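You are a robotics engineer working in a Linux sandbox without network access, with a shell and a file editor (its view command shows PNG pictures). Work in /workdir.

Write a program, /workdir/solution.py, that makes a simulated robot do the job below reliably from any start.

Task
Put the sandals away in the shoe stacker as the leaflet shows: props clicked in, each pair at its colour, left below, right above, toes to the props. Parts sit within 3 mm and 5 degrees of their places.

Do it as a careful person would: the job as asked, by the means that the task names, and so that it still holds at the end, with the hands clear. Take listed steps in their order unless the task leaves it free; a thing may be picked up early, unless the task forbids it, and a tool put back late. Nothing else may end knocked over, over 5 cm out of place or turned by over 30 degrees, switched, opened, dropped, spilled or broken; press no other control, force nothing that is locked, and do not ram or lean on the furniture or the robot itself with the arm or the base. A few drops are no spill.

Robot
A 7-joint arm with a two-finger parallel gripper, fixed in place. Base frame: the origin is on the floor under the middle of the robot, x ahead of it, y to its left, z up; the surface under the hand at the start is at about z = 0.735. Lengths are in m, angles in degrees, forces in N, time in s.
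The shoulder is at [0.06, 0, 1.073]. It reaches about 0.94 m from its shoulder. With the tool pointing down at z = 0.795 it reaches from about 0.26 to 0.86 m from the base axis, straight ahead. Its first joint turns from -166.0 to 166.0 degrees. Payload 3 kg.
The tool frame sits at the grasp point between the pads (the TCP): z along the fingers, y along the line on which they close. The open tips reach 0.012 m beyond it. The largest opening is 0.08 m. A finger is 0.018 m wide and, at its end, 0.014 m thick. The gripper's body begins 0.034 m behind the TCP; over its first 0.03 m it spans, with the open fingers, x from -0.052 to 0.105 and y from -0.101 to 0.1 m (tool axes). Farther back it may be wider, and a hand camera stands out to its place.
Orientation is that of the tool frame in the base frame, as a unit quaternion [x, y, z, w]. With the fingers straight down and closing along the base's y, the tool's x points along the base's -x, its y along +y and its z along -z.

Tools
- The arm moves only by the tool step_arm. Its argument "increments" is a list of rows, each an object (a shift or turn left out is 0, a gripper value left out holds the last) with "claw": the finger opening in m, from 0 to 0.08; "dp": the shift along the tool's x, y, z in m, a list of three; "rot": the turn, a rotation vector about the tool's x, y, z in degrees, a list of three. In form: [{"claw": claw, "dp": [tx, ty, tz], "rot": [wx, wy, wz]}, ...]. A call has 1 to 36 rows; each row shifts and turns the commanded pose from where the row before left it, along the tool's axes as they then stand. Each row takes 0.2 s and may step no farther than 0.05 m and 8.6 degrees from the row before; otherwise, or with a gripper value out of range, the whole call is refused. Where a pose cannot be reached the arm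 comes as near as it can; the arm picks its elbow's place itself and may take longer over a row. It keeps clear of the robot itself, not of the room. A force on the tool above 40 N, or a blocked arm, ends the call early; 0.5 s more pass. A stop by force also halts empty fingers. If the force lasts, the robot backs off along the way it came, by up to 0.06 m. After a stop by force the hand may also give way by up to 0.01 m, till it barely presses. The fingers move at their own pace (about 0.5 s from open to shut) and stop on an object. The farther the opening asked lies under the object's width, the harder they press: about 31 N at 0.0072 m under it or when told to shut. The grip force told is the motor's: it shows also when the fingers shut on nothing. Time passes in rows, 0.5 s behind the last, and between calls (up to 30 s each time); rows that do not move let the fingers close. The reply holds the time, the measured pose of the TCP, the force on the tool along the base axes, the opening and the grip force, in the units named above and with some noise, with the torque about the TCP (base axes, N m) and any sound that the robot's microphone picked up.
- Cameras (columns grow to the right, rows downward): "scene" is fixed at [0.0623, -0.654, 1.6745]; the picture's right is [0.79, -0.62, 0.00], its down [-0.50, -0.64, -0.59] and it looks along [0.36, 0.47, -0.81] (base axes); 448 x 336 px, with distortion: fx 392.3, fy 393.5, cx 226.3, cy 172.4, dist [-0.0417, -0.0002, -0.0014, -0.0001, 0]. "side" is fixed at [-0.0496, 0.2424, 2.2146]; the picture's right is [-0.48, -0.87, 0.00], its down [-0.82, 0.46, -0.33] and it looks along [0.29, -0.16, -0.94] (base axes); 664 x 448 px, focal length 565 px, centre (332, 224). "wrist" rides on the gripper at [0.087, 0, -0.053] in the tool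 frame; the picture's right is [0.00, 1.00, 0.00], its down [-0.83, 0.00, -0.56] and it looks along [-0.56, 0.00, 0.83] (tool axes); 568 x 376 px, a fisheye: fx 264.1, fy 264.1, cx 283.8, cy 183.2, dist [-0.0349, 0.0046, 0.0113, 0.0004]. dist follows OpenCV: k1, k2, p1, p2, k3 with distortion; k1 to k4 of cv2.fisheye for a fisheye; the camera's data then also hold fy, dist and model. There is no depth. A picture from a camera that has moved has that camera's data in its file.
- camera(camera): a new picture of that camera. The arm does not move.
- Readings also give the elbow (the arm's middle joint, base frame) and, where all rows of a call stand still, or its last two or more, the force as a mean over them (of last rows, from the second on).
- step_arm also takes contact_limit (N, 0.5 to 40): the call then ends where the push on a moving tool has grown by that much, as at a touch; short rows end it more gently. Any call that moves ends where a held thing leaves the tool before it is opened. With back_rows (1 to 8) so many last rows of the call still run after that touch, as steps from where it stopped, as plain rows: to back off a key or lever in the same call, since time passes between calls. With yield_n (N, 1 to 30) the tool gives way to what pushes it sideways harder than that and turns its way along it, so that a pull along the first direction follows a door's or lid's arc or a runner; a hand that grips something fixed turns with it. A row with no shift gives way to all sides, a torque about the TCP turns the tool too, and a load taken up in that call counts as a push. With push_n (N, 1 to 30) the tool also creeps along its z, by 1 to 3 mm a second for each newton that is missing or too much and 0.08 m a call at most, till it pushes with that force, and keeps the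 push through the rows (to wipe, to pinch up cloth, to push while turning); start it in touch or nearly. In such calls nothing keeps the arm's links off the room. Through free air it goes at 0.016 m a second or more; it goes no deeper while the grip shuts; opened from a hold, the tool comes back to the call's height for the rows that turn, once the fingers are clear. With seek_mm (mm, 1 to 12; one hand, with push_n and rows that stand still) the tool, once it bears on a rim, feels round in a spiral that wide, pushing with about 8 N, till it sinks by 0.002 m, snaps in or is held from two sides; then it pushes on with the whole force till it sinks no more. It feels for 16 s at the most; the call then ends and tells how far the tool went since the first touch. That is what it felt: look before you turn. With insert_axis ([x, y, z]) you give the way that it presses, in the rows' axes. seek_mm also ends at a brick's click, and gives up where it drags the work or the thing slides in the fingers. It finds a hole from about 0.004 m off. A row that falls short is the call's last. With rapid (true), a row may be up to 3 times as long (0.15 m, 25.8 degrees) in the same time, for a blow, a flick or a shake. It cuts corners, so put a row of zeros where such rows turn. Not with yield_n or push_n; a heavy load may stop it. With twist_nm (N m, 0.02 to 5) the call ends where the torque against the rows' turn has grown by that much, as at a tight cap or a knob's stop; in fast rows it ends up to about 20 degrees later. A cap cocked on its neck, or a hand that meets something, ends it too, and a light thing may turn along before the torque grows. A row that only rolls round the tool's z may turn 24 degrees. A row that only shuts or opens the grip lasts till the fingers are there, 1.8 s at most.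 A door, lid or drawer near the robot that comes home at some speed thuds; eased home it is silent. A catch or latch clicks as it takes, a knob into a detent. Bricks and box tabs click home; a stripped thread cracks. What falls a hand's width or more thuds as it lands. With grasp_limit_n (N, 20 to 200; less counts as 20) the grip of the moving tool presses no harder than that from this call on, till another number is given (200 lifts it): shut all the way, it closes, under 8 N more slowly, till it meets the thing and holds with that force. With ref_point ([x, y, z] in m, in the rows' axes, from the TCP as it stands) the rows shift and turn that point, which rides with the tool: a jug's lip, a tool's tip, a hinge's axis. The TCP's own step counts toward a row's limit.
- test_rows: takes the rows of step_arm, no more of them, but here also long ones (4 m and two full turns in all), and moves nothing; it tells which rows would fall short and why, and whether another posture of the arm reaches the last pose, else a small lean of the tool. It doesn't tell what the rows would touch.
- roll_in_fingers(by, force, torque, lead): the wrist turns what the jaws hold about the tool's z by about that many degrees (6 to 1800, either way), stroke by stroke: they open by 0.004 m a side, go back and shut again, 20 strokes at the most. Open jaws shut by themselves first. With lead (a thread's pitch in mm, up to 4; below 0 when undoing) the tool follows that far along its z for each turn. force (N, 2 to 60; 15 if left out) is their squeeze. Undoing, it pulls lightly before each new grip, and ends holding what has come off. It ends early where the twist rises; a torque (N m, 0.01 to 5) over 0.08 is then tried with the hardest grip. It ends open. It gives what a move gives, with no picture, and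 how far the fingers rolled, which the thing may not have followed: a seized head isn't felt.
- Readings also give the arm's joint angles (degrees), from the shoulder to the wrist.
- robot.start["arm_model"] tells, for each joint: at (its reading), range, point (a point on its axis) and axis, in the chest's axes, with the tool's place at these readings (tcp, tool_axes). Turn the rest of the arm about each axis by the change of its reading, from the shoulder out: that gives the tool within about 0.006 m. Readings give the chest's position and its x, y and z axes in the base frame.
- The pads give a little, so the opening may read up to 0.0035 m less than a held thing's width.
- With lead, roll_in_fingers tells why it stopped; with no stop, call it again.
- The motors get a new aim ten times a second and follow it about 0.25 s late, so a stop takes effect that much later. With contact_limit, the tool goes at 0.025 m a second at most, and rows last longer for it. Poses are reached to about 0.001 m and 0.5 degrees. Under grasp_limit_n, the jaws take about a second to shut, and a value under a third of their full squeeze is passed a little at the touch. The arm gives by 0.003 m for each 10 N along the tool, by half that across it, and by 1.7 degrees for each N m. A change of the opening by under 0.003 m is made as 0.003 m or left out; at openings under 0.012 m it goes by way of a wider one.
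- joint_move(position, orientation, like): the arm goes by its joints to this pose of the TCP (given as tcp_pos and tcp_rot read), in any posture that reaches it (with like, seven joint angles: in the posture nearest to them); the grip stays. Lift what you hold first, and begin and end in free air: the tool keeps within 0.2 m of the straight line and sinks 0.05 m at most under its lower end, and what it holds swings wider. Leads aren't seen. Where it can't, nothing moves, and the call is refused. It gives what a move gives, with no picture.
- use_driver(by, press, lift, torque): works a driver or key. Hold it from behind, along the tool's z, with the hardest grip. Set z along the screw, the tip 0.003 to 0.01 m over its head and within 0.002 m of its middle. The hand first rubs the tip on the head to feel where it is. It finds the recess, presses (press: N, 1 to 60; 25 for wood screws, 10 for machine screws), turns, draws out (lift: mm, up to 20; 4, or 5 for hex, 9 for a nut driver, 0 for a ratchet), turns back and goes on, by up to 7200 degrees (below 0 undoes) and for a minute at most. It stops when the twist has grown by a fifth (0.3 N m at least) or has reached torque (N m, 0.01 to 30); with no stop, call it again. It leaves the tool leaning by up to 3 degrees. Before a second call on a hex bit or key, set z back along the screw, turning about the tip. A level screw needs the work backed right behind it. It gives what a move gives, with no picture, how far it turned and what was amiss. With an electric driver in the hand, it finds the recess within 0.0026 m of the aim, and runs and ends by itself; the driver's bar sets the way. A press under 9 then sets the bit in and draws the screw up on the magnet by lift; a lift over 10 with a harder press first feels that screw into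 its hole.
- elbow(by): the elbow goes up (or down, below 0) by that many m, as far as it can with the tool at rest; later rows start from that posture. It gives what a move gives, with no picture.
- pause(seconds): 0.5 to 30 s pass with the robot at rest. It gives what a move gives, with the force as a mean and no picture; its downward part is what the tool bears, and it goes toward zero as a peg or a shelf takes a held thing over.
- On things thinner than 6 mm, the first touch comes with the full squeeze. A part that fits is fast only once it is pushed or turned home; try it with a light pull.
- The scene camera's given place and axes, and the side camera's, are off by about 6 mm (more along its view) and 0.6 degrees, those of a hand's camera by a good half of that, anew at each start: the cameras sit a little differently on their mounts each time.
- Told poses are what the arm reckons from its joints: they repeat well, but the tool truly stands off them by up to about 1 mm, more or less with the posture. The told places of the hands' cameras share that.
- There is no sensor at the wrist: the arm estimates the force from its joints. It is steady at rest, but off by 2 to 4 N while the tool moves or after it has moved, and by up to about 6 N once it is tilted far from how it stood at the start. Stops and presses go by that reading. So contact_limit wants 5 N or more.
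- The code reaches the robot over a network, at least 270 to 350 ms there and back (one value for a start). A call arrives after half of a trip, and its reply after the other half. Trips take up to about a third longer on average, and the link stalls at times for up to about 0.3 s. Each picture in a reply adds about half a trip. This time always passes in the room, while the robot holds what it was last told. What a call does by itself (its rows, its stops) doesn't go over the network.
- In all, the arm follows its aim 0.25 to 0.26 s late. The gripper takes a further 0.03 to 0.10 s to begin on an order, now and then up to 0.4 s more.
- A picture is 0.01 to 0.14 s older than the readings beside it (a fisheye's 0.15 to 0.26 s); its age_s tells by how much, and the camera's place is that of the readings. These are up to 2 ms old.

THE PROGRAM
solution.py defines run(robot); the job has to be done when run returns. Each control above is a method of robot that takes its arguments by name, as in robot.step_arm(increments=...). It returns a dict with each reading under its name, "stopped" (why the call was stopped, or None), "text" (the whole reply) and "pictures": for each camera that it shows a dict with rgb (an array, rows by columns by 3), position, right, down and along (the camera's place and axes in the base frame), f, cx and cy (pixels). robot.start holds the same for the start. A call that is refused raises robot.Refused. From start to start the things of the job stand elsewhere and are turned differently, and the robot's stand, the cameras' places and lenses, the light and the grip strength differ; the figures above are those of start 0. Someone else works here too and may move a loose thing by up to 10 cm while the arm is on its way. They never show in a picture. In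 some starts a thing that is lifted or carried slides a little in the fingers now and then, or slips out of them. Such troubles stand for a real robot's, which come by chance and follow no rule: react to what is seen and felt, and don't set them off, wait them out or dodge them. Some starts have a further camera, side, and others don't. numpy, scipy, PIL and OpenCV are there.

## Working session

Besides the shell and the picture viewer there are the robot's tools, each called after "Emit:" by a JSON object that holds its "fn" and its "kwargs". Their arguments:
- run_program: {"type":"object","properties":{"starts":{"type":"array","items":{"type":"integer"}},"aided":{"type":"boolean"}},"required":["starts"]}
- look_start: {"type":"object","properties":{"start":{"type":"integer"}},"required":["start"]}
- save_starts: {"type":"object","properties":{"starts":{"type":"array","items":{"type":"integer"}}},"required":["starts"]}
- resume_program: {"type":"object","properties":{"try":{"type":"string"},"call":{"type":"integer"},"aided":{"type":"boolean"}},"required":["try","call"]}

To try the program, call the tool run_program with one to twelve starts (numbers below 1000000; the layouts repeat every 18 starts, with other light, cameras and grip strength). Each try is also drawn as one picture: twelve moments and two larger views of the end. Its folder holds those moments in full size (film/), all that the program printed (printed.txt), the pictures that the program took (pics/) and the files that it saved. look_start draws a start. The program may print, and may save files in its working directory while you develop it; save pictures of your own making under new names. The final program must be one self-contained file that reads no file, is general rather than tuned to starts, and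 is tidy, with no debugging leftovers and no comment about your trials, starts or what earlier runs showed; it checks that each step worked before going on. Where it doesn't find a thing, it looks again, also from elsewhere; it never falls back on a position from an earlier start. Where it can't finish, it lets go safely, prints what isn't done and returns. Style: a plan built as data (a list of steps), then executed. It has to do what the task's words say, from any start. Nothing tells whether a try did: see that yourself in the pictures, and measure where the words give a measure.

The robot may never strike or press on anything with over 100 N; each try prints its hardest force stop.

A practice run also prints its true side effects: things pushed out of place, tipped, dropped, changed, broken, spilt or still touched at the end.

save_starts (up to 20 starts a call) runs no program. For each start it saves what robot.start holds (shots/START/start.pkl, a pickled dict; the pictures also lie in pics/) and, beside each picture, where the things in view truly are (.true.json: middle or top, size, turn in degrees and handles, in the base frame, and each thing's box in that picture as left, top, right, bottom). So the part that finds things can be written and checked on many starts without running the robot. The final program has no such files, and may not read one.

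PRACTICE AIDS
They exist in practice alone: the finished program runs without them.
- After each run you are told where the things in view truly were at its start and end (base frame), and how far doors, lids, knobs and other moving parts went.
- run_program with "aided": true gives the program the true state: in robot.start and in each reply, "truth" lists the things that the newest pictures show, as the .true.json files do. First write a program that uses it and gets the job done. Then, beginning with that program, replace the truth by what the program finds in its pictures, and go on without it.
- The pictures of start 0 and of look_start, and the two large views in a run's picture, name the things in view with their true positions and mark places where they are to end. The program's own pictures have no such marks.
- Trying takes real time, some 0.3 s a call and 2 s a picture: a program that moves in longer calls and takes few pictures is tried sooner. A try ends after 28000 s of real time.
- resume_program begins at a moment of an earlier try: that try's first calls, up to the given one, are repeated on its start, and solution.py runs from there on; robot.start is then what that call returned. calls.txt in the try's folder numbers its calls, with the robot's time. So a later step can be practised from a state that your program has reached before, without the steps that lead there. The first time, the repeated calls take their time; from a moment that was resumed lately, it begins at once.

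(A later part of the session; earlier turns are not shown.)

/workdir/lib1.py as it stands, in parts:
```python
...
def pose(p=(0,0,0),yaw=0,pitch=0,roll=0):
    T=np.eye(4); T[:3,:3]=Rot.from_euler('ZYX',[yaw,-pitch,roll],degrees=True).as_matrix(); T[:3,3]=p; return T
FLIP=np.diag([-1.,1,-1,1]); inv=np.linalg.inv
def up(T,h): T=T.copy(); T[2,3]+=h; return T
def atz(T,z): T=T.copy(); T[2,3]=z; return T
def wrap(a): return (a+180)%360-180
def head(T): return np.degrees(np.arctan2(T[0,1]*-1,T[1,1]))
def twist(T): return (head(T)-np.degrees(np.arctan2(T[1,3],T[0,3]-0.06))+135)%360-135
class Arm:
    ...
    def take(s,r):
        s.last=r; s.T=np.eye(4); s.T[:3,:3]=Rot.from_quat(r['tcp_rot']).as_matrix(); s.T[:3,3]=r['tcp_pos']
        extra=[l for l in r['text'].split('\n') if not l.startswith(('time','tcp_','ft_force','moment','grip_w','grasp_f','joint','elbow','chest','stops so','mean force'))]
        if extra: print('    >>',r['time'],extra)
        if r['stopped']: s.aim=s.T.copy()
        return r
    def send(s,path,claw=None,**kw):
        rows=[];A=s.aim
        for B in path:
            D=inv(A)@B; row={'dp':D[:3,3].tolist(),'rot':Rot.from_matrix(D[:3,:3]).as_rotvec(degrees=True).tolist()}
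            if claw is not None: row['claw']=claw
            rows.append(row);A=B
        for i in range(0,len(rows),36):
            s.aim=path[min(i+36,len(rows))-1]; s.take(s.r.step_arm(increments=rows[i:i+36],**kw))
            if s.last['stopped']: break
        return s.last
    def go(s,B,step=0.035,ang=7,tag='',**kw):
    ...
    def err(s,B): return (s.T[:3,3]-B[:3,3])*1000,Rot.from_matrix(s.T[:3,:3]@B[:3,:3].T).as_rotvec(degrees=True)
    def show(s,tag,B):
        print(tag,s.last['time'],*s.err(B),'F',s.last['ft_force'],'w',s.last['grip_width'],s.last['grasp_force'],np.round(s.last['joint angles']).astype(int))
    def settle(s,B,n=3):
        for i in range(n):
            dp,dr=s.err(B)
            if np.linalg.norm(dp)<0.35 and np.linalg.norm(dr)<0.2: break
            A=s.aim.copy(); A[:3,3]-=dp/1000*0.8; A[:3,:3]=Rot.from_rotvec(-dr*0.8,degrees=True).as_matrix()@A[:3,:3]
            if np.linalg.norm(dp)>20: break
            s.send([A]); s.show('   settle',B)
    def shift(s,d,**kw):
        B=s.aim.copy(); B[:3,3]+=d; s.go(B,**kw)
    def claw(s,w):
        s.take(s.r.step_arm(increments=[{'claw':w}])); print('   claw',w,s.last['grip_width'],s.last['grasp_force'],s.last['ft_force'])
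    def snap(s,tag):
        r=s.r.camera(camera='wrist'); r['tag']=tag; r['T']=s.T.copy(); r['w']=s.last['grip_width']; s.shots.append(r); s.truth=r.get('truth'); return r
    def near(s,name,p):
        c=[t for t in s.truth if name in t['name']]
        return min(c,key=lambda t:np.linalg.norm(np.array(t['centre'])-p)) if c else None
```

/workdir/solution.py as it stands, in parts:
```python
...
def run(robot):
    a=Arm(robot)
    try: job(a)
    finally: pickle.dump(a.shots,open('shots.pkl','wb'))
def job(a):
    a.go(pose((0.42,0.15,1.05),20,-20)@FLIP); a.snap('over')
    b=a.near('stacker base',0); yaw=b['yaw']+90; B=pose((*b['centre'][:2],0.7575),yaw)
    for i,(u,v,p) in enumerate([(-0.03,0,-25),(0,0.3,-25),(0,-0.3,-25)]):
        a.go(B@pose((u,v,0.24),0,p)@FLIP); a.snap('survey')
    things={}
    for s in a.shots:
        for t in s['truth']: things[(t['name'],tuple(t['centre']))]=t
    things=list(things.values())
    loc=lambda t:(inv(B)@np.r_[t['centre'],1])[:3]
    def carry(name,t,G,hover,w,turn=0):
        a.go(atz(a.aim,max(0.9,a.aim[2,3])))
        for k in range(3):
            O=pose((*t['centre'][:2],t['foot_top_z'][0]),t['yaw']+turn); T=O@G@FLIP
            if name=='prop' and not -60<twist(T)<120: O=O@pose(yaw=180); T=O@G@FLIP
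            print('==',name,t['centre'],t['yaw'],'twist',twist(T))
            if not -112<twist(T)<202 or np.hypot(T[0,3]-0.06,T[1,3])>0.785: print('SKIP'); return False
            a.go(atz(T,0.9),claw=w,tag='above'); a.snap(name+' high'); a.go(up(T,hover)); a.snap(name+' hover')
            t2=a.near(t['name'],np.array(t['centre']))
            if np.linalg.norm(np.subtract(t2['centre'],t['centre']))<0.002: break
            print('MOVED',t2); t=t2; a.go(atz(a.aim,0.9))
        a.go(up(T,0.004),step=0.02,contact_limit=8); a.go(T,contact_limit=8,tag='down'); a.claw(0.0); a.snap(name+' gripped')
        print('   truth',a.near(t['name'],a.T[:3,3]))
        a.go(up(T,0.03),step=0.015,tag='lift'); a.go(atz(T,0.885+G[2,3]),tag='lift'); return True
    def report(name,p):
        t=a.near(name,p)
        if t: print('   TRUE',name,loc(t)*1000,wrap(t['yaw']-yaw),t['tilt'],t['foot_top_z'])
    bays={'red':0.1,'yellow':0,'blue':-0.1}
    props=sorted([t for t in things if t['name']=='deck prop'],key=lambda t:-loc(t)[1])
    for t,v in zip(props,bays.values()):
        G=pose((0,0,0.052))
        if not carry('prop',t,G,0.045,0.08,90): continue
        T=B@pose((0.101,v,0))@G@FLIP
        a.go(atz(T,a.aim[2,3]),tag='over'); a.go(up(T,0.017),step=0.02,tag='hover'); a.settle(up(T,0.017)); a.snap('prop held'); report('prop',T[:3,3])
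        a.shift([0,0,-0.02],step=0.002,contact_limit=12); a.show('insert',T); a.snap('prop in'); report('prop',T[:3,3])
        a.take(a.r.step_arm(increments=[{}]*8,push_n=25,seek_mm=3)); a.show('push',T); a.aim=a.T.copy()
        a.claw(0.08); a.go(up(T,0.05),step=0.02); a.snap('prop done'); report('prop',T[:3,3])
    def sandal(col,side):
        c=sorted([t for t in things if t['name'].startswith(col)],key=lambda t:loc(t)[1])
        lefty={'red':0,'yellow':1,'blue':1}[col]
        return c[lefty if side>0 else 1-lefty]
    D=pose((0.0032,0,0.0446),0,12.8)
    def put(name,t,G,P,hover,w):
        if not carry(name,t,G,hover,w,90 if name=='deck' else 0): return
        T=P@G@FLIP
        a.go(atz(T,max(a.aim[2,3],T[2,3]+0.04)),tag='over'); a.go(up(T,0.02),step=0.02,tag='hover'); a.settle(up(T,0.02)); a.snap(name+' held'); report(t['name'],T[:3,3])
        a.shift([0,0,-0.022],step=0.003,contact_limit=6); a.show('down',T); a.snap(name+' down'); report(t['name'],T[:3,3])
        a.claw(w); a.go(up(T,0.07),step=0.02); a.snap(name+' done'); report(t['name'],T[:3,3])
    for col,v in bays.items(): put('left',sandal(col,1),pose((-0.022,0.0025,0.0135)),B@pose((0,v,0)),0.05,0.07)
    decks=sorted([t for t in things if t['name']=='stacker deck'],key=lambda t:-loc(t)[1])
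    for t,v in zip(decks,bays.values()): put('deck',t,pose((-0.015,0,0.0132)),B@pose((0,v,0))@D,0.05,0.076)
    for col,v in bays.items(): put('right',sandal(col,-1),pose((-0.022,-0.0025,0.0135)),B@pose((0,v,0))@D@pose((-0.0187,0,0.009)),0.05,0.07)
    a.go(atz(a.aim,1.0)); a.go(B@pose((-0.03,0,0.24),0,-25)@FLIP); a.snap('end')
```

View /workdir/v/a.png

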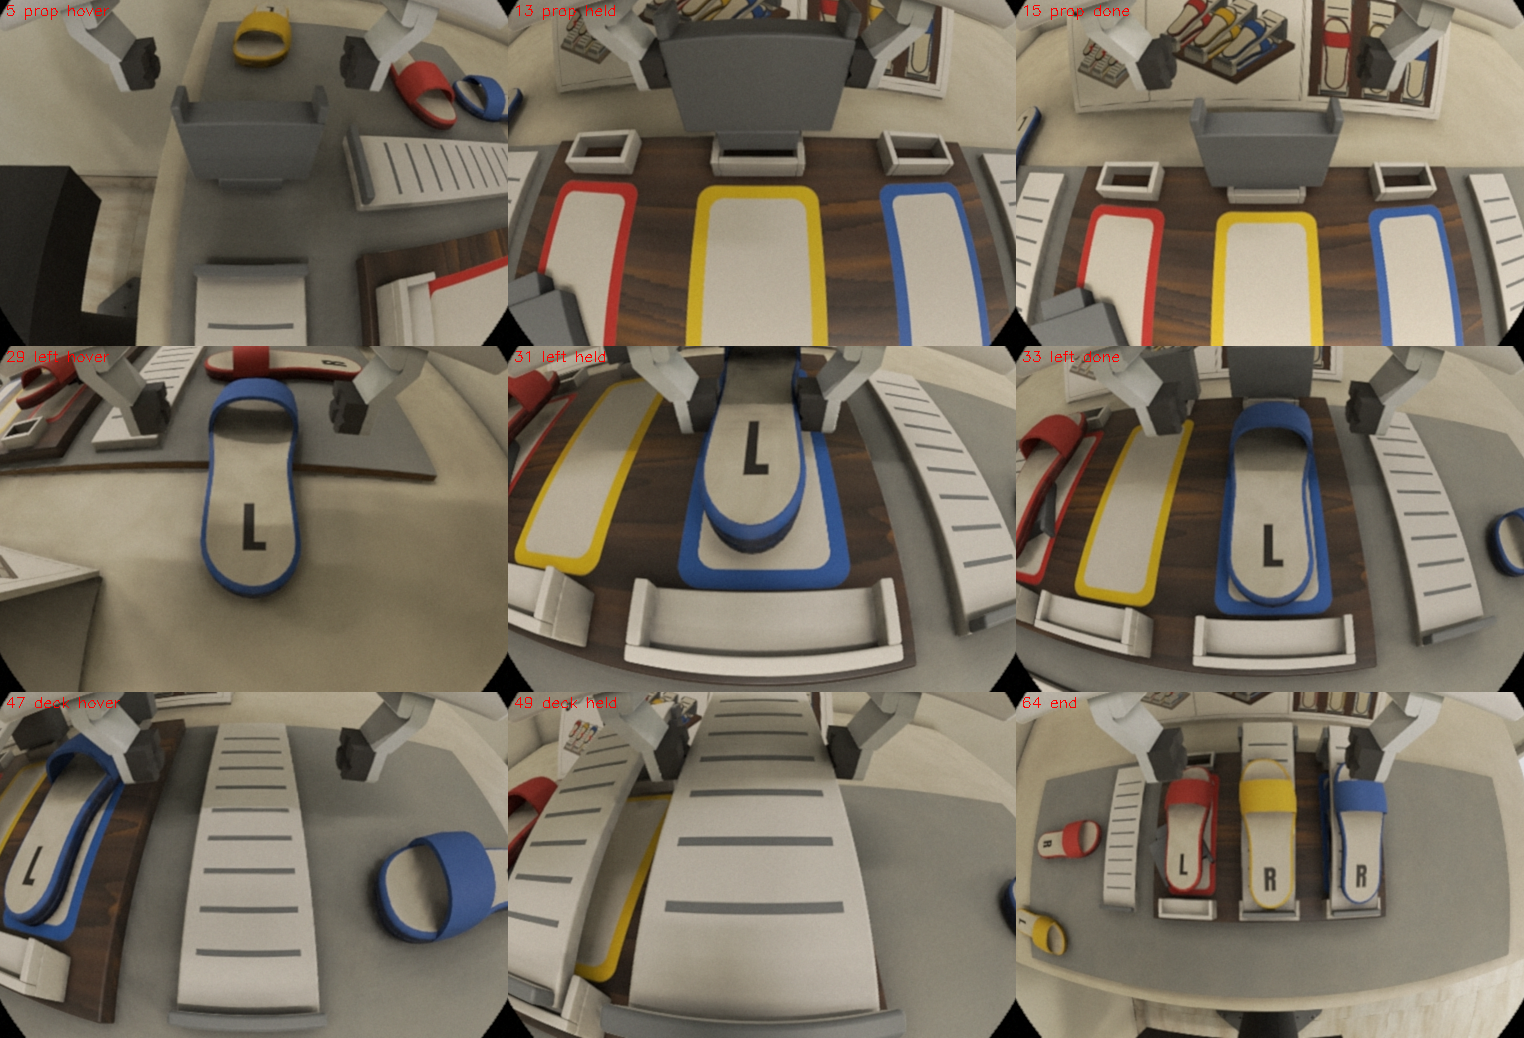

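```bash
cd /workdir; python3 - <<'E'
s=open('lib1.py').read()
s=s.replace("        if r['stopped']: s.aim=s.T.copy()\n","""        if r['stopped']:
            if 'lies on the row' in r['stopped'] and getattr(s,'path',None) is not None:
                A=s.aim.copy(); d=s.path[-1][:3,3]-s.path[0][:3,3]; d/=np.linalg.norm(d)+1e-12
                A[:3,3]+=d*((s.T[:3,3]-A[:3,3])@d); s.aim=A
            else: s.aim=s.T.copy()
        old=getattr(s,'truth',None)
        if r.get('truth'):
            s.truth=r['truth']
            if old and len(old)==len(s.truth):
                for o,n in zip(old,s.truth):
                    if o['name']==n['name'] and np.linalg.norm(np.subtract(o['centre'],n['centre']))>0.004 and np.linalg.norm(n['centre']-s.T[:3,3])>0.045: print('    !! moved',r['time'],n['name'],o['centre'],o['yaw'],'->',n['centre'],n['yaw'],n['tilt'],'tcp',r['tcp_pos'])
""")
s=s.replace("        rows=[];A=s.aim\n","        rows=[];A=s.aim; s.path=[A]+path\n")
s=s.replace("        if extra: print('    >>',r['time'],extra)","        if extra: print('    >>',r['time'],[e[:70] for e in extra])")
open('lib1.py','w').write(s)
E
cat lib1.py > solution.py; cat >> solution.py <<'E'
def run(robot):
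    a=Arm(robot)
    try: job(a)
    finally: pickle.dump(a.shots,open('shots.pkl','wb'))
def job(a):
    a.go(pose((0.42,0.15,1.05),20,-20)@FLIP); a.snap('over')
    b=a.near('stacker base',0); yaw=b['yaw']+90; B=pose((*b['centre'][:2],0.7575),yaw)
    for i,(u,v,p) in enumerate([(0,0.3,-25),(0,-0.3,-25),(-0.03,0,-25)]):
        a.go(B@pose((u,v,0.24),0,p)@FLIP); a.snap('survey')
    things={}
    for s in a.shots:
        for t in s['truth']: things[(t['name'],tuple(t['centre']))]=t
    things=list(things.values())
    loc=lambda t:(inv(B)@np.r_[t['centre'],1])[:3]
    def inhand(tag,name):
        t=a.near(name,a.T[:3,3])
        if t: print('   inhand',tag,a.last['time'],(inv(a.T)@np.r_[t['centre'],1])[:3]*1000,round(wrap(t['yaw']-head(a.T))),t['tilt'],a.last['grip_width'],a.last['grasp_force'])
    def elbow():
        if abs(a.last['joint angles'][2])>35:
            q=a.last['joint angles']; a.take(a.r.elbow(by=0.3)); print('   elbow',q,a.last['joint angles'],a.err(a.aim)); a.aim=a.T.copy()
    def carry(name,t,G,hover,w,turn=0):
        a.go(atz(a.aim,max(0.9,a.aim[2,3])))
        for k in range(3):
            O=pose((*t['centre'][:2],t['foot_top_z'][0]),t['yaw']+turn); T=O@G@FLIP
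            if name=='prop' and not -90<twist(T)<90: O=O@pose(yaw=180); T=O@G@FLIP
            print('==',name,t['centre'],t['yaw'],'twist',twist(T))
            if not -112<twist(T)<202 or np.hypot(T[0,3]-0.06,T[1,3])>0.785: print('SKIP'); return False
            a.go(atz(T,0.89),claw=w,tag='above'); a.go(up(T,hover)); a.snap(name+' hover')
            t2=a.near(t['name'],np.array(t['centre']))
            if np.linalg.norm(np.subtract(t2['centre'],t['centre']))<0.002: break
            print('MOVED',t2); t=t2; a.go(atz(a.aim,0.9))
        a.go(T,step=0.02,contact_limit=8,tag='down')
        if a.last['stopped']: a.snap('blocked'); a.go(up(T,0.1)); return False
        a.claw(0.0); inhand('grip',t['name'])
        a.go(up(T,0.03),step=0.015); inhand('lift1',t['name']); a.go(atz(T,0.87+G[2,3])); inhand('lift2',t['name']); return True
    def report(name,p):
        t=a.near(name,p)
        if t: print('   TRUE',name,loc(t)*1000,wrap(t['yaw']-yaw),t['tilt'],t['foot_top_z'])
    def lost(name):
        if a.last['grip_width']<0.01:
            a.take(a.r.pause(seconds=1)); print('LOST',a.last['tcp_pos']); report(name,a.T[:3,3]); a.go(atz(a.aim,0.95),claw=0.08); a.snap('lost'); return True
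    bays={'red':0.1,'yellow':0,'blue':-0.1}
    props=sorted([t for t in things if t['name']=='deck prop'],key=lambda t:-loc(t)[1])
    for t,v in zip(props,bays.values()):
        G=pose((0,0,0.052))
        if not carry('prop',t,G,0.045,0.08,90) or lost('prop'): continue
        T=B@pose((0.101,v,0))@G@FLIP
        a.go(atz(T,a.aim[2,3]),tag='over'); inhand('over','prop')
        if lost('prop'): continue
        elbow(); a.go(up(T,0.017),step=0.02); a.settle(up(T,0.017)); inhand('hover','prop'); a.snap('prop held')
        if lost('prop'): continue
        a.shift([0,0,-0.02],step=0.002,contact_limit=10); a.show('insert',T)
        a.take(a.r.step_arm(increments=[{}]*8,push_n=25,seek_mm=3)); a.show('push',T); a.aim=a.T.copy()
        a.claw(0.08); a.go(up(T,0.05),step=0.02); a.snap('prop done'); report('prop',T[:3,3])
    def sandal(col,side):
        c=sorted([t for t in things if t['name'].startswith(col)],key=lambda t:loc(t)[1])
        lefty={'red':0,'yellow':1,'blue':1}[col]
        return c[lefty if side>0 else 1-lefty]
    D=pose((0.0032,0,0.0446),0,12.8)
    def put(name,t,G,P,hover,w):
        if not carry(name,t,G,hover,w,90 if name=='deck' else 0) or lost(t['name']): return
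        T=P@G@FLIP
        a.go(atz(T,max(a.aim[2,3],T[2,3]+0.04)),tag='over'); inhand('over',t['name'])
        if lost(t['name']): return
        elbow(); a.go(up(T,0.02),step=0.02); a.settle(up(T,0.02)); inhand('hover',t['name']); a.snap(name+' held')
        if lost(t['name']): return
        a.shift([0,0,-0.022],step=0.003,contact_limit=6); a.show('down',T)
        a.claw(w); a.go(up(T,0.07),step=0.02); a.snap(name+' done'); report(t['name'],T[:3,3])
    for col,v in bays.items(): put('left',sandal(col,1),pose((-0.022,0.0025,0.0135)),B@pose((0,v,0)),0.05,0.07)
    decks=sorted([t for t in things if t['name']=='stacker deck'],key=lambda t:-loc(t)[1])
    for t,v in zip(decks,bays.values()): put('deck',t,pose((-0.015,0,0.0132)),B@pose((0,v,0))@D,0.05,0.076)
    for col,v in bays.items(): put('right',sandal(col,-1),pose((-0.022,-0.0025,0.0135)),B@pose((0,v,0))@D@pose((-0.0187,0,0.009)),0.05,0.07)
    a.go(atz(a.aim,1.0)); a.go(B@pose((-0.03,0,0.24),0,-25)@FLIP); a.snap('end')
E
cp solution.py aided1.py
```

```text
(no output)
```

Emit:
{"fn": "run_program", "kwargs": {"starts": [1,3,5,7,12,15], "aided": true}}

```text
start 1: the program ran to its end; ended at 313 s after 186 calls; force stops 0; side effects: none; picture: runs/005_start1/film.png
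truly, at the start (base frame, m): red beach sandal middle [0.715, 0.174, 0.763], turned -51.0 degrees; stacker deck middle [0.204, 0.569, 0.753], turned -45.0 degrees; red beach sandal middle [0.025, 0.684, 0.763], turned 120.0 degrees; yellow beach sandal middle [-0.013, 0.553, 0.763], turned -47.0 degrees; stacker deck middle [0.202, 0.317, 0.753], turned -135.0 degrees; yellow beach sandal middle [0.493, 0.046, 0.763], turned 133.0 degrees; blue beach sandal middle [0.22, 0.709, 0.763], turned -126.0 degrees; stacker deck middle [0.51, 0.264, 0.753], turned -45.0 degrees; blue beach sandal middle [0.575, 0.128, 0.763], turned 136.0 degrees; deck prop middle [0.08, 0.439, 0.78], turned 45.0 degrees; deck prop middle [0.325, 0.194, 0.78], turned 45.0 degrees; deck prop middle [0.378, 0.141, 0.78], turned 45.0 degrees; stacker base middle [0.357, 0.416, 0.763], turned -45.0 degrees; grey work board middle [0.322, 0.381, 0.739], turned -45.0 degrees; stacker leaflet middle [0.521, 0.61, 0.868], turned -43.0 degrees
truly, at the end (base frame, m): red beach sandal middle [0.287, 0.487, 0.777], turned 44.0 degrees; stacker deck middle [0.287, 0.488, 0.804], turned -45.0 degrees; red beach sandal middle [0.273, 0.472, 0.82], turned 45.0 degrees; yellow beach sandal middle [-0.013, 0.553, 0.763], turned -47.0 degrees; stacker deck middle [0.202, 0.317, 0.753], turned -135.0 degrees; yellow beach sandal middle [0.348, 0.408, 0.786], turned 46.0 degrees; blue beach sandal middle [0.428, 0.345, 0.777], turned 45.0 degrees; stacker deck middle [0.427, 0.347, 0.811], turned -45.0 degrees; blue beach sandal middle [0.411, 0.331, 0.825], turned 48.0 degrees; deck prop middle [0.107, 0.449, 0.78], turned 34.0 degrees; deck prop middle [0.428, 0.487, 0.795], turned 135.0 degrees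; deck prop middle [0.499, 0.417, 0.795], turned 135.0 degrees; stacker base middle [0.357, 0.417, 0.763], turned -45.0 degrees; grey work board middle [0.322, 0.381, 0.739], turned -45.0 degrees; stacker leaflet middle [0.521, 0.61, 0.868], turned -43.0 degrees

down 258.3 [ 1.57  1.48 -1.1 ] [ 0.2   0.16 -0.03] F [-1.1, 3.1, -0.1] w 0.0698 0.1 [   8   25   -3  143    7   11 -134]
   claw 0.0 0.0305 34.8 [-1.9, 2.0, -0.5]
   inhand grip 261.1 [-22.36   2.55  -7.54] 1 0 0.0305 34.8
   inhand lift1 262.5 [-22.29   2.9   -7.09] 1 0 0.0305 35.6
   inhand lift2 264.1 [-22.45   2.35  -7.3 ] 1 0 0.0305 35.1
over 267.9 [ 0.86  1.19 -0.6 ] [0.49 0.06 0.27] F [0.0, 0.6, -2.9] w 0.0305 34.7 [ 38   5  16 151 -13  12  20]
   inhand over 267.9 [-22.45   2.25  -7.18] 1 13 0.0305 34.7
   settle 270.4 [-0.14 -0.21  0.68] [-0.27 -0.1  -0.21] F [-1.1, 1.8, -2.8] w 0.0305 35.2 [ 45  13   6 149 -29   6  34]
   settle 271.5 [0.06 0.09 0.18] [-0.27 -0.1  -0.21] F [-1.0, 1.9, -3.4] w 0.0305 34.5 [ 45  13   6 149 -29   6  34]
   settle 272.5 [ 0.26 -0.01  0.08] [0.23 0.08 0.26] F [-1.4, 2.7, -4.7] w 0.0305 34.4 [ 44  13   7 149 -28   5  32]
   inhand hover 272.5 [-22.24   2.64  -7.1 ] 1 13 0.0305 34.4
down 275.5 [ 0.06  0.39 -2.62] [0.23 0.08 0.26] F [-0.6, 2.0, -3.5] w 0.0304 34.8 [ 49  18   1 148 -32   2  36]
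   claw 0.07 0.0704 0.0 [-0.5, 1.9, -3.2]
   TRUE yellow beach sandal [-12.02   0.71  28.5 ] 1.0 8 [0.755, 0.817]
== right [0.575, 0.128, 0.763] 136.0 twist 123.86457641370606
above 283.9 [ 1.34  1.18 -1.1 ] [0.09 0.21 0.21] F [1.3, 2.7, -1.4] w 0.0704 0.1 [  10   16    2  128   -1   37 -124]
down 288.7 [ 1.74  0.78 -1.3 ] [ 0.    0.   -0.05] F [-3.6, 0.6, 2.3] w 0.0705 0.5 [  10   34    2  125   -3   21 -122]
   claw 0.0 0.0306 34.5 [-1.1, 1.4, -0.6]
   inhand grip 290.5 [-22.95   2.46  -7.81] 1 0 0.0306 34.5
   inhand lift1 291.9 [-22.74   2.54  -7.71] 1 0 0.0306 34.6
   inhand lift2 293.4 [-23.44   2.38  -7.61] 1 0 0.0306 34.1
over 297.5 [ 0.75  0.5  -1.6 ] [0.03 0.01 0.08] F [-1.3, 0.5, -2.1] w 0.0305 34.2 [ 34   4   9 153   1  11  -3]
   inhand over 297.5 [-22.96   2.24  -7.19] 1 13 0.0305 34.2
   settle 300.0 [0.35 0.4  0.48] [ 0.12  0.18 -0.26] F [0.6, 2.6, -3.2] w 0.0305 34.2 [ 36  12   5 152  -4   3   1]
   settle 301.1 [-0.85 -0.1   0.28] [ 0.26 -0.28  0.23] F [-1.0, 2.5, -3.4] w 0.0305 34.2 [ 37  12   5 152  -4   2   1]
   settle 302.2 [ 0.35  0.   -0.02] [-0.42 -0.04 -0.21] F [-1.4, 1.7, -1.9] w 0.0305 34.2 [ 38  12   4 152  -5   4   2]
   inhand hover 302.2 [-22.82   3.05  -7.24] 1 12 0.0305 34.2
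down 305.2 [ 0.65 -0.1  -1.82] [-0.31  0.   -0.2 ] F [0.3, 1.1, 0.1] w 0.0305 33.7 [ 39  16   2 151  -6   0   2]
   claw 0.07 0.0705 0.0 [1.7, -0.1, 0.0]
   TRUE blue beach sandal [-21.92 -98.29  67.5 ] 3.0 13 [0.788, 0.862]

start 3: the program ran to its end; ended at 336 s after 195 calls; force stops 0; side effects: none; picture: runs/005_start3/film.png
truly, at the start (base frame, m): red beach sandal middle [0.714, 0.282, 0.763], turned -166.0 degrees; stacker deck middle [0.24, 0.605, 0.753], turned -45.0 degrees; red beach sandal middle [0.078, 0.688, 0.763], turned 132.0 degrees; yellow beach sandal middle [0.011, 0.563, 0.763], turned -74.0 degrees; stacker deck middle [0.237, 0.353, 0.753], turned -135.0 degrees; yellow beach sandal middle [0.535, 0.088, 0.763], turned 129.0 degrees; blue beach sandal middle [0.185, 0.751, 0.763], turned -43.0 degrees; stacker deck middle [0.545, 0.299, 0.753], turned -45.0 degrees; blue beach sandal middle [0.61, 0.163, 0.763], turned 136.0 degrees; deck prop middle [0.115, 0.474, 0.78], turned 45.0 degrees; deck prop middle [0.361, 0.229, 0.78], turned 45.0 degrees; deck prop middle [0.414, 0.176, 0.78], turned 45.0 degrees; stacker base middle [0.392, 0.452, 0.763], turned -45.0 degrees; grey work board middle [0.357, 0.416, 0.739], turned -45.0 degrees; stacker leaflet middle [0.57, 0.616, 0.868], turned -45.0 degrees
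truly, at the end (base frame, m): red beach sandal middle [0.714, 0.282, 0.763], turned -166.0 degrees; stacker deck middle [0.324, 0.527, 0.815], turned -47.0 degrees; red beach sandal middle [0.306, 0.509, 0.829], turned 45.0 degrees; yellow beach sandal middle [0.39, 0.451, 0.777], turned 46.0 degrees; stacker deck middle [0.395, 0.453, 0.818], turned -45.0 degrees; yellow beach sandal middle [0.377, 0.436, 0.83], turned 46.0 degrees; blue beach sandal middle [0.185, 0.751, 0.763], turned -43.0 degrees; stacker deck middle [0.543, 0.302, 0.753], turned -45.0 degrees; blue beach sandal middle [0.453, 0.371, 0.777], turned 47.0 degrees; deck prop middle [0.393, 0.591, 0.795], turned -46.0 degrees; deck prop middle [0.463, 0.519, 0.796], turned 133.0 degrees; deck prop middle [0.533, 0.447, 0.796], turned 134.0 degrees; stacker base middle [0.391, 0.449, 0.763], turned -46.0 degrees; grey work board middle [0.357, 0.417, 0.739], turned -45.0 degrees; stacker leaflet middle [0.57, 0.616, 0.868], turned -45.0 degrees
86.9 [-21.33   2.82  -5.65] 2 0 0.0306 33.9
   inhand lift2 288.3 [-22.5    2.51  -5.94] 1 0 0.0306 34.1
over 291.9 [ 0.46 -0.71 -0.6 ] [-0.22  0.28  0.19] F [-0.3, -2.7, 0.0] w 0.0306 34.1 [ 70  11 -15 142   2  15   9]
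   inhand over 291.9 [-21.45   2.56  -5.61] 2 12 0.0306 34.1
   settle 294.3 [ 0.36 -0.11 -1.02] [-0.17 -0.31 -0.32] F [0.3, -1.6, -0.7] w 0.0306 34.5 [ 68  19 -12 141   5   8   7]
   settle 295.3 [-0.54  0.59  0.58] [0.15 0.31 0.12] F [-0.6, -0.5, -1.1] w 0.0306 34.0 [ 66  18 -10 141   6   8   6]
   settle 296.3 [-0.54  0.09  0.28] [ 0.15 -0.32  0.22] F [-0.9, -0.2, -2.0] w 0.0306 34.5 [ 67  18 -11 142   6   8   6]
   inhand hover 296.3 [-21.79   2.66  -5.91] 1 13 0.0306 34.5
    >> 299.3 ['stopped in row 8: the force on the tool changed by as much as was aske']
down 299.3 [0.06 0.09 4.78] [ 0.37 -0.62  0.47] F [0.5, 0.0, -1.7] w 0.0303 33.5 [ 66  21 -10 141   6   5   5]
   claw 0.07 0.0702 0.0 [0.3, 0.0, -1.5]
   TRUE yellow beach sandal [-21.92  -0.71  72.5 ] 1.0 16 [0.789, 0.872]
== right [0.61, 0.163, 0.763] 136.0 twist 121.24157650070691
above 307.3 [ 0.04 -0.32 -0.1 ] [0.09 0.21 0.21] F [-0.3, -1.1, -2.1] w 0.0702 0.1 [  28   22  -14  119    8   40 -127]
down 312.0 [-0.36 -0.02  0.2 ] [-0.06  0.15 -0.05] F [-0.4, -1.3, -0.8] w 0.0702 0.1 [  25   38  -10  116   13   27 -130]
   claw 0.0 0.0306 35.0 [-0.4, -1.9, -1.7]
   inhand grip 313.7 [-21.34   2.7   -5.87] 1 0 0.0306 35.0
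   inhand lift1 315.1 [-20.83   2.21  -5.57] 1 0 0.0306 34.9
   inhand lift2 316.5 [-20.42   2.93  -5.97] 1 0 0.0306 35.0
over 320.5 [-0.15  0.    0.5 ] [-0.02  0.1   0.24] F [-0.5, -0.2, -1.2] w 0.0306 34.8 [ 64  10 -19 143  13  15 -12]
   inhand over 320.5 [-20.69   1.91  -5.58] 1 13 0.0306 34.8
   settle 322.9 [ 0.45 -0.1   0.08] [-0.    0.12 -0.02] F [-1.2, -1.5, -2.6] w 0.0306 34.6 [ 58  18 -12 142  22   8 -19]
   settle 323.9 [-0.65  0.    0.08] [ 0.02 -0.24 -0.04] F [-2.0, -0.5, -2.9] w 0.0303 35.2 [ 59  18 -12 142  22   8 -19]
   settle 324.9 [-0.65 -0.1  -0.02] [ 0.03 -0.24 -0.15] F [-1.9, -0.5, -3.1] w 0.0303 34.5 [ 59  18 -12 142  22   8 -18]
   inhand hover 324.9 [-20.43   2.43  -5.55] 1 13 0.0303 34.5
down 327.9 [ 0.15  0.   -2.02] [-0.08  0.2   0.35] F [-2.8, 0.5, -1.8] w 0.0303 35.3 [ 55  22  -8 141  24   6 -21]
    !! moved 329.1 blue beach sandal [0.447, 0.365, 0.823] 46.0 -> [0.453, 0.371, 0.777] 47.0 0 tcp [0.4352, 0.3501, 0.8127]
   claw 0.07 0.0705 0.0 [-3.0, 0.6, -1.7]
   TRUE blue beach sandal [ -14.14 -100.41   19.5 ] 2.0 0 [0.757, 0.797]

start 5: the program ran to its end; ended at 411 s after 239 calls; force stops 0; side effects: none; picture: runs/005_start5/film.png
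truly, at the start (base frame, m): red beach sandal middle [0.62, -0.324, 0.763], turned -99.0 degrees; stacker deck middle [0.547, 0.258, 0.753], turned -90.0 degrees; red beach sandal middle [0.486, 0.37, 0.763], turned 32.0 degrees; yellow beach sandal middle [0.34, 0.462, 0.763], turned 96.0 degrees; stacker deck middle [0.366, 0.098, 0.753], turned 5.0 degrees; yellow beach sandal middle [0.398, -0.35, 0.763], turned 82.0 degrees; blue beach sandal middle [0.627, 0.381, 0.763], turned 90.0 degrees; stacker deck middle [0.547, -0.174, 0.753], turned -90.0 degrees; blue beach sandal middle [0.497, -0.316, 0.763], turned 91.0 degrees; deck prop middle [0.367, 0.254, 0.78], turned 0.0 degrees; deck prop middle [0.367, -0.093, 0.78], turned 0.0 degrees; deck prop middle [0.367, -0.168, 0.78], turned 0.0 degrees
truly, at the end (base frame, m): red beach sandal middle [0.546, 0.142, 0.777], turned -1.0 degrees; stacker deck middle [0.548, 0.143, 0.812], turned -90.0 degrees; red beach sandal middle [0.525, 0.142, 0.825], turned 0.0 degrees; yellow beach sandal middle [0.548, 0.041, 0.777], turned -1.0 degrees; stacker deck middle [0.549, 0.041, 0.812], turned -91.0 degrees; yellow beach sandal middle [0.527, 0.043, 0.826], turned 2.0 degrees; blue beach sandal middle [0.547, -0.057, 0.777], turned 1.0 degrees; stacker deck middle [0.546, -0.059, 0.811], turned -90.0 degrees; blue beach sandal middle [0.525, -0.058, 0.825], turned 0.0 degrees; deck prop middle [0.645, 0.142, 0.795], turned -90.0 degrees; deck prop middle [0.645, 0.041, 0.796], turned 89.0 degrees; deck prop middle [0.645, -0.058, 0.795], turned 90.0 degrees; stacker base middle [0.545, 0.042, 0.763], turned -90.0 degrees; grey work board middle [0.497, 0.042, 0.739], turned -90.0 degrees; stacker leaflet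 middle [0.837, 0.057, 0.868], turned -79.0 degrees
155.2, 3.0, 10.6, 3.1] (array([ 2.07, -1.  , -0.8 ]), array([-0.03,  0.17,  0.23]))
   settle 365.0 [ 0.17 -0.4  -0.32] [-0.19 -0.3  -0.37] F [4.0, -1.6, -1.3] w 0.0317 23.4 [ 37  13 -24 153  35   3 -20]
   settle 366.1 [-0.03  0.4   0.18] [ 0.03  0.28 -0.23] F [3.0, -2.3, -1.5] w 0.0317 23.6 [ 38  13 -26 153  34   4 -20]
   settle 367.3 [ 0.07 -0.2  -0.02] [-0.24 -0.17  0.09] F [2.2, -1.9, -1.4] w 0.0314 23.9 [ 37  13 -24 153  35   3 -21]
   inhand hover 367.3 [-23.11   2.63  -4.95] 2 13 0.0314 23.9
    >> 370.4 ['stopped in row 8: the force on the tool changed by as much as was aske']
down 370.4 [0.17 0.3  0.68] [-0.14 -0.17  0.21] F [2.8, -0.6, 0.3] w 0.0314 23.2 [ 30  16 -16 151  45   1 -29]
   claw 0.07 0.0696 0.0 [3.1, -0.7, 0.3]
   TRUE yellow beach sandal [-20.    1.   68.5] 2.0 13 [0.788, 0.864]
== right [0.497, -0.316, 0.763] 91.0 twist 128.5342921882176
above 378.7 [0.22 0.15 0.6 ] [0.16 0.16 0.3 ] F [3.1, -0.1, -1.2] w 0.0696 0.1 [  86  -30 -122  124  -37   45 -104]
down 383.6 [ 0.62 -0.15 -0.1 ] [ 0.16  0.16 -0.03] F [2.1, 0.2, -0.3] w 0.0696 0.0 [  99  -46 -139  119  -54   36  -93]
   claw 0.0 0.032 25.2 [2.4, 0.8, -0.1]
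   inhand grip 385.4 [-22.25   2.23  -5.87] 1 0 0.032 25.2
   inhand lift1 387.0 [-21.94   1.94  -5.47] 1 0 0.032 24.7
   inhand lift2 389.0 [-22.65   2.24  -3.41] 1 7 0.0317 24.3
over 392.9 [0.47 0.   0.2 ] [-0.05 -0.06  0.46] F [1.3, -3.7, -2.8] w 0.0317 23.4 [ 105   -4 -115  155   -7   10   -4]
   inhand over 392.9 [-21.14   2.33  -2.66] 2 6 0.0317 23.4
    >> 394.1 ['out of reach, approached as far as the arm can: row 1']
   elbow [104.9, -4.0, -114.9, 155.1, -7.2, 10.5, -4.0] [105.2, -4.0, -115.2, 155.1, -7.6, 10.5, -3.2] (array([0.47, 0.  , 0.2 ]), array([-0.11, -0.06, -0.01]))
   settle 396.8 [-0.13  0.4  -0.12] [0.23 0.17 0.03] F [0.8, -1.4, 0.5] w 0.0317 23.9 [ 130  -15 -147  152  -42    6   22]
   settle 397.9 [-0.23 -0.7   0.08] [0.23 0.17 0.03] F [1.5, -0.7, 0.1] w 0.0317 24.5 [ 128  -15 -145  151  -44    6   24]
   settle 398.9 [-0.43  0.3  -0.42] [ 0.11 -0.17  0.01] F [0.8, -1.0, -0.6] w 0.0317 24.4 [ 127  -15 -145  151  -47    6   27]
   inhand hover 398.9 [-22.25   3.21  -3.49] 1 6 0.0317 24.4
    >> 402.1 ['stopped in row 8: the force on the tool changed by as much as was aske']
down 402.1 [-0.33 -0.3   0.98] [ 0.1  -0.75  0.13] F [0.0, -1.3, 1.3] w 0.0314 22.5 [ 122  -22 -142  147  -70    8   44]
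   claw 0.07 0.0706 0.0 [1.6, -1.3, -1.1]
   TRUE blue beach sandal [ -22.  -100.    67.5] 0.0 13 [0.789, 0.862]

start 7: the program ran to its end; ended at 314 s after 196 calls; force stops 1, the hardest at 40 N; side effects: none; picture: runs/005_start7/film.png
truly, at the start (base frame, m): red beach sandal middle [0.612, -0.266, 0.763], turned 94.0 degrees; stacker deck middle [0.547, 0.308, 0.753], turned -90.0 degrees; red beach sandal middle [0.503, 0.527, 0.763], turned 101.0 degrees; yellow beach sandal middle [0.39, 0.533, 0.763], turned 81.0 degrees; stacker deck middle [0.371, 0.158, 0.753], turned -7.0 degrees; yellow beach sandal middle [0.382, -0.266, 0.763], turned 88.0 degrees; blue beach sandal middle [0.612, 0.45, 0.763], turned -88.0 degrees; stacker deck middle [0.547, -0.124, 0.753], turned -90.0 degrees; blue beach sandal middle [0.497, -0.266, 0.763], turned 91.0 degrees; deck prop middle [0.367, 0.304, 0.78], turned 0.0 degrees; deck prop middle [0.367, -0.043, 0.78], turned 0.0 degrees; deck prop middle [0.367, -0.118, 0.78], turned 0.0 degrees; stacker base middle [0.547, 0.092, 0.763], turned -90.0 degrees; grey work board middle [0.497, 0.092, 0.739], turned -90.0 degrees; stacker leaflet middle [0.834, 0.057, 0.868], turned -90.0 degrees
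truly, at the end (base frame, m): red beach sandal middle [0.553, 0.191, 0.777], turned -1.0 degrees; stacker deck middle [0.545, 0.306, 0.753], turned -91.0 degrees; red beach sandal middle [0.529, 0.19, 0.809], turned 0.0 degrees; yellow beach sandal middle [0.547, 0.091, 0.777], turned 0.0 degrees; stacker deck middle [0.548, 0.091, 0.817], turned -91.0 degrees; yellow beach sandal middle [0.527, 0.09, 0.83], turned 0.0 degrees; blue beach sandal middle [0.612, 0.45, 0.763], turned -88.0 degrees; stacker deck middle [0.548, -0.009, 0.812], turned -90.0 degrees; blue beach sandal middle [0.497, -0.266, 0.763], turned 91.0 degrees; deck prop middle [0.647, 0.191, 0.795], turned -90.0 degrees; deck prop middle [0.647, 0.091, 0.795], turned 90.0 degrees; deck prop middle [0.646, -0.009, 0.795], turned 90.0 degrees; stacker base middle [0.547, 0.092, 0.763], turned -90.0 degrees; grey work board middle [0.497, 0.092, 0.739], turned -90.0 degrees; stacker leaflet middle [0.834, 0.057, 0.868], turned -90.0 degrees
 0.7, -0.1] w 0.0301 32.9 [ 46  15 -21 148  -1   6  27]
   settle 260.3 [ 0.17  0.1  -0.22] [ 0.1  -0.17  0.13] F [0.0, 0.7, -0.3] w 0.0301 33.3 [ 46  15 -21 148  -1   6  27]
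   inhand hover 260.3 [-24.25   1.37  -5.91] 0 13 0.0301 33.3
down 263.2 [-0.63 -0.2  -1.92] [ 0.11 -0.17  0.01] F [0.5, 1.1, -1.0] w 0.0301 33.6 [ 43  19 -18 147   1   3  26]
   claw 0.07 0.07 0.1 [0.5, 1.1, -0.6]
   TRUE red beach sandal [-18.   98.   51.5] 0.0 10 [0.776, 0.843]
== right [0.382, -0.266, 0.763] 88.0 twist 129.66449340698853
above 271.2 [ 0.87 -1.03 -0.1 ] [0.24 0.08 0.06] F [-1.7, 1.1, 0.3] w 0.07 0.2 [  49  -13  -94  149  -23   33 -113]
down 276.0 [ 1.07 -0.03 -0.7 ] [ 0.24  0.08 -0.11] F [-0.7, 2.1, 0.2] w 0.07 0.1 [  90  -33 -142  142  -60   23  -86]
   claw 0.0 0.0308 32.6 [-0.6, 1.0, 1.0]
   inhand grip 277.7 [-22.77   2.94  -6.33] 0 1 0.0308 32.6
   inhand lift1 279.1 [-22.36   2.74  -6.6 ] 0 1 0.0306 31.8
   inhand lift2 280.5 [-22.41   3.32  -6.79] 0 1 0.0304 31.0
over 284.3 [0.87 0.3  0.1 ] [-0.14  0.06  0.21] F [-0.4, 1.1, -1.5] w 0.0304 31.3 [ 54   3 -42 154  -4  11  15]
   inhand over 284.3 [-23.59   1.09  -6.36] 0 13 0.0304 31.3
    >> 285.4 ['out of reach, approached as far as the arm can: row 1']
   elbow [53.8, 3.1, -42.0, 154.1, -3.6, 11.1, 15.3] [53.7, 3.0, -41.9, 154.1, -3.5, 11.1, 15.1] (array([ 0.67, -0.2 ,  0.3 ]), array([-0.14,  0.06,  0.21]))
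   settle 287.7 [-0.13  0.3  -0.52] [ 0.03  0.06 -0.23] F [-0.4, 2.1, -1.4] w 0.0304 31.2 [ 42  13 -25 152  23   4  -4]
   settle 288.7 [-0.33  0.4   0.58] [-0.04  0.17  0.34] F [-0.5, 2.2, -1.0] w 0.0304 30.8 [ 42  13 -25 152  23   4  -5]
   settle 289.7 [-0.43 -0.4  -0.62] [ 0.24 -0.41 -0.09] F [0.9, 0.7, -0.3] w 0.0304 31.7 [ 41  13 -24 153  24   3  -5]
   inhand hover 289.7 [-23.97   1.98  -6.28] 0 13 0.0304 31.7
    >> 292.7 ['stopped in row 8: the force on the tool changed by as much as was aske']
down 292.7 [0.47 0.   3.68] [ 0.01 -0.53 -0.11] F [-1.0, 1.1, 0.4] w 0.0303 30.5 [ 35  16 -17 152  28   0  -8]
   claw 0.07 0.0704 0.0 [-1.1, 1.5, -1.1]
   TRUE yellow beach sandal [-20.   -2.   72.5] 0.0 16 [0.789, 0.871]
== right [0.497, -0.266, 0.763] 91.0 twist 124.20923518424115
above 300.9 [-0.68 -0.25 -1.4 ] [0.49 0.   0.13] F [0.0, 1.7, -0.3] w 0.0704 0.0 [  20   22  -53  131   28   39 -144]
    >> 305.8 ['stopped in row 3: the force on the tool passed its limit at 40 N (the ']
down 305.8 [-0.28  0.55 -0.8 ] [ 0.41 -0.08 -0.19] F [-0.5, -0.2, -1.6] w 0.0704 0.1 [   5   39  -33  126   48   28 -157]

start 12: the program crashed; ended at 3 s after 2 calls; force stops 0; side effects: none; picture: runs/005_start12/film.png
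truly, at the start (base frame, m): red beach sandal middle [0.723, 0.338, 0.763], turned -167.0 degrees; stacker deck middle [0.24, 0.675, 0.753], turned -45.0 degrees; red beach sandal middle [0.104, 0.741, 0.763], turned -42.0 degrees; yellow beach sandal middle [0.022, 0.659, 0.763], turned -47.0 degrees; stacker deck middle [0.237, 0.424, 0.753], turned -135.0 degrees; yellow beach sandal middle [0.529, 0.153, 0.763], turned 133.0 degrees; blue beach sandal middle [0.185, 0.821, 0.763], turned -43.0 degrees; stacker deck middle [0.545, 0.37, 0.753], turned -45.0 degrees; blue beach sandal middle [0.61, 0.234, 0.763], turned 136.0 degrees; deck prop middle [0.115, 0.545, 0.78], turned 45.0 degrees; deck prop middle [0.361, 0.3, 0.78], turned 45.0 degrees; deck prop middle [0.414, 0.247, 0.78], turned 45.0 degrees; grey work board middle [0.357, 0.487, 0.739], turned -45.0 degrees; stacker base middle [0.392, 0.523, 0.763], turned -45.0 degrees
truly, at the end (base frame, m): red beach sandal middle [0.723, 0.338, 0.763], turned -167.0 degrees; stacker deck middle [0.24, 0.675, 0.753], turned -45.0 degrees; red beach sandal middle [0.104, 0.741, 0.763], turned -42.0 degrees; yellow beach sandal middle [0.022, 0.659, 0.763], turned -47.0 degrees; stacker deck middle [0.237, 0.424, 0.753], turned -135.0 degrees; yellow beach sandal middle [0.529, 0.153, 0.763], turned 133.0 degrees; blue beach sandal middle [0.185, 0.821, 0.763], turned -43.0 degrees; stacker deck middle [0.545, 0.37, 0.753], turned -45.0 degrees; blue beach sandal middle [0.61, 0.234, 0.763], turned 136.0 degrees; deck prop middle [0.115, 0.545, 0.78], turned 45.0 degrees; deck prop middle [0.361, 0.3, 0.78], turned 45.0 degrees; deck prop middle [0.414, 0.247, 0.78], turned 45.0 degrees
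Traceback (most recent call last):
  File "solution.py", line 72, in run
    try: job(a)
         ~~~^^^
  File "solution.py", line 76, in job
    b=a.near('stacker base',0); yaw=b['yaw']+90; B=pose((*b['centre'][:2],0.7575),yaw)
                                    ~^^^^^^^
TypeError: 'NoneType' object is not subscriptable

start 15: the program ran to its end; ended at 351 s after 185 calls; force stops 0; side effects: none; picture: runs/005_start15/film.png
truly, at the start (base frame, m): red beach sandal middle [0.712, -0.266, 0.763], turned 94.0 degrees; stacker deck middle [0.647, 0.308, 0.753], turned -90.0 degrees; red beach sandal middle [0.603, 0.438, 0.763], turned 122.0 degrees; yellow beach sandal middle [0.482, 0.45, 0.763], turned -92.0 degrees; stacker deck middle [0.467, 0.132, 0.753], turned 180.0 degrees; yellow beach sandal middle [0.482, -0.266, 0.763], turned 88.0 degrees; blue beach sandal middle [0.808, 0.436, 0.76], turned -45.0 degrees; stacker deck middle [0.647, -0.124, 0.753], turned -90.0 degrees; blue beach sandal middle [0.561, -0.339, 0.763], turned -92.0 degrees; deck prop middle [0.467, 0.304, 0.78], turned 0.0 degrees; deck prop middle [0.467, -0.043, 0.78], turned 0.0 degrees; deck prop middle [0.467, -0.118, 0.78], turned 0.0 degrees
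truly, at the end (base frame, m): red beach sandal middle [0.649, 0.192, 0.777], turned 0.0 degrees; stacker deck middle [0.651, 0.201, 0.818], turned -91.0 degrees; red beach sandal middle [0.622, 0.197, 0.829], turned -4.0 degrees; yellow beach sandal middle [0.482, 0.45, 0.763], turned -92.0 degrees; stacker deck middle [0.642, 0.091, 0.815], turned -91.0 degrees; yellow beach sandal middle [0.482, -0.266, 0.763], turned 88.0 degrees; blue beach sandal middle [0.808, 0.436, 0.76], turned -45.0 degrees; stacker deck middle [0.65, -0.009, 0.794], turned -89.0 degrees; blue beach sandal middle [0.625, -0.008, 0.811], turned -1.0 degrees; deck prop middle [0.747, 0.189, 0.795], turned -90.0 degrees; deck prop middle [0.746, 0.089, 0.796], turned 89.0 degrees; deck prop middle [0.707, -0.014, 0.773], turned 90.0 degrees; stacker base middle [0.646, 0.089, 0.763], turned -90.0 degrees; grey work board middle [0.597, 0.092, 0.739], turned -90.0 degrees; stacker leaflet middle [0.929, 0.05, 0.868], turned -96.0 degrees
d in row 7: the force on the tool changed by as much as was aske']
down 295.8 [ 0.17 -0.2   6.28] [ 0.03  0.06 -0.23] F [-1.5, 0.4, 1.6] w 0.0317 25.4 [ 45  29 -22 128  21  14   7]
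    !! moved 297.1 stacker deck [0.653, 0.19, 0.818] -89.0 -> [0.65, 0.202, 0.82] -94.0 14 tcp [0.6056, 0.1893, 0.8218]
   claw 0.07 0.0697 0.1 [-0.6, 0.9, 1.4]
    !! moved 298.8 red beach sandal [0.621, 0.203, 0.832] -4.0 -> [0.622, 0.197, 0.829] -4.0 18 tcp [0.6019, 0.1861, 0.8844]
   TRUE red beach sandal [-25.  105.   71.5] -4.0 18 [0.786, 0.872]
== right [0.482, -0.266, 0.763] 88.0 twist 122.20987463818688
above 304.5 [ 5.67 -6.63  0.5 ] [0.08 0.08 1.35] F [-1.6, 1.0, -0.5] w 0.0697 0.0 [   0   14  -34  133   14   36 -134]
    >> 309.5 ['stopped in row 3: the force on the tool changed by as much as was aske']
down 309.5 [ 6.97 -5.73 12.5 ] [-0.16  0.    1.19] F [-0.5, 0.7, 0.5] w 0.0696 0.0 [  -9   32  -22  130   30   23 -145]
== right [0.561, -0.339, 0.763] -92.0 twist -59.59343818889673
above 319.1 [ 6.43 -4.47  0.3 ] [-0.33 -0.16  1.35] F [-1.2, 1.0, 0.7] w 0.0697 0.0 [ 21  39 -58 114  43  51  31]
down 324.1 [ 6.83 -4.47  0.2 ] [-0.33 -0.16  1.35] F [-0.3, 0.9, 1.1] w 0.0697 0.2 [ 11  52 -44 110  55  41  24]
   claw 0.0 0.0319 25.8 [-2.8, -0.3, 3.5]
   inhand grip 325.9 [-17.53   1.32  -5.77] -1 0 0.0319 25.8
   inhand lift1 327.4 [-17.59   1.78  -5.58] -1 0 0.0318 25.3
   inhand lift2 328.9 [-16.69   2.06  -5.68] -1 0 0.0318 24.8
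over 332.8 [-0.03 -3.3  -0.6 ] [ 0.24 -0.06  0.95] F [0.0, -0.3, -0.8] w 0.0318 25.2 [ 40  18 -38 136  33  20 -26]
   inhand over 332.8 [-17.16   1.58  -5.41] -1 13 0.0318 25.2
    >> 334.3 ['out of reach, approached as far as the arm can: row 1']
   elbow [40.2, 18.3, -38.4, 135.5, 32.8, 19.9, -26.4] [26.4, 15.4, -25.6, 136.4, 21.2, 17.9, -18.5] (array([-0.23, -3.  , -0.3 ]), array([-0.03,  0.06,  1.27]))
   settle 337.0 [-0.23 -0.4  -0.22] [-0.11  0.06 -0.01] F [-0.2, 1.3, -0.9] w 0.0318 24.9 [ 22  22 -19 135  29  12 -23]
   settle 338.1 [-0.23 -0.4  -0.22] [-0.11  0.06 -0.01] F [-0.3, 1.4, -1.0] w 0.0318 25.2 [ 22  22 -19 135  29  12 -23]
   settle 339.2 [ 0.17  0.5  -0.32] [ 0.34 -0.17  0.04] F [-1.1, 1.4, -0.4] w 0.0318 24.8 [ 21  22 -18 135  30  12 -24]
   inhand hover 339.2 [-17.     2.05  -5.62] -1 13 0.0318 24.8
down 342.3 [ 0.87  0.3  -1.42] [ 0.35  0.06 -0.08] F [-0.9, 1.8, 1.0] w 0.0317 25.0 [ 18  26 -14 134  32  10 -26]
   claw 0.07 0.0697 0.1 [-0.8, 1.2, 0.0]
   TRUE blue beach sandal [ -22.  -100.    53.5] -1.0 3 [0.786, 0.835]
```

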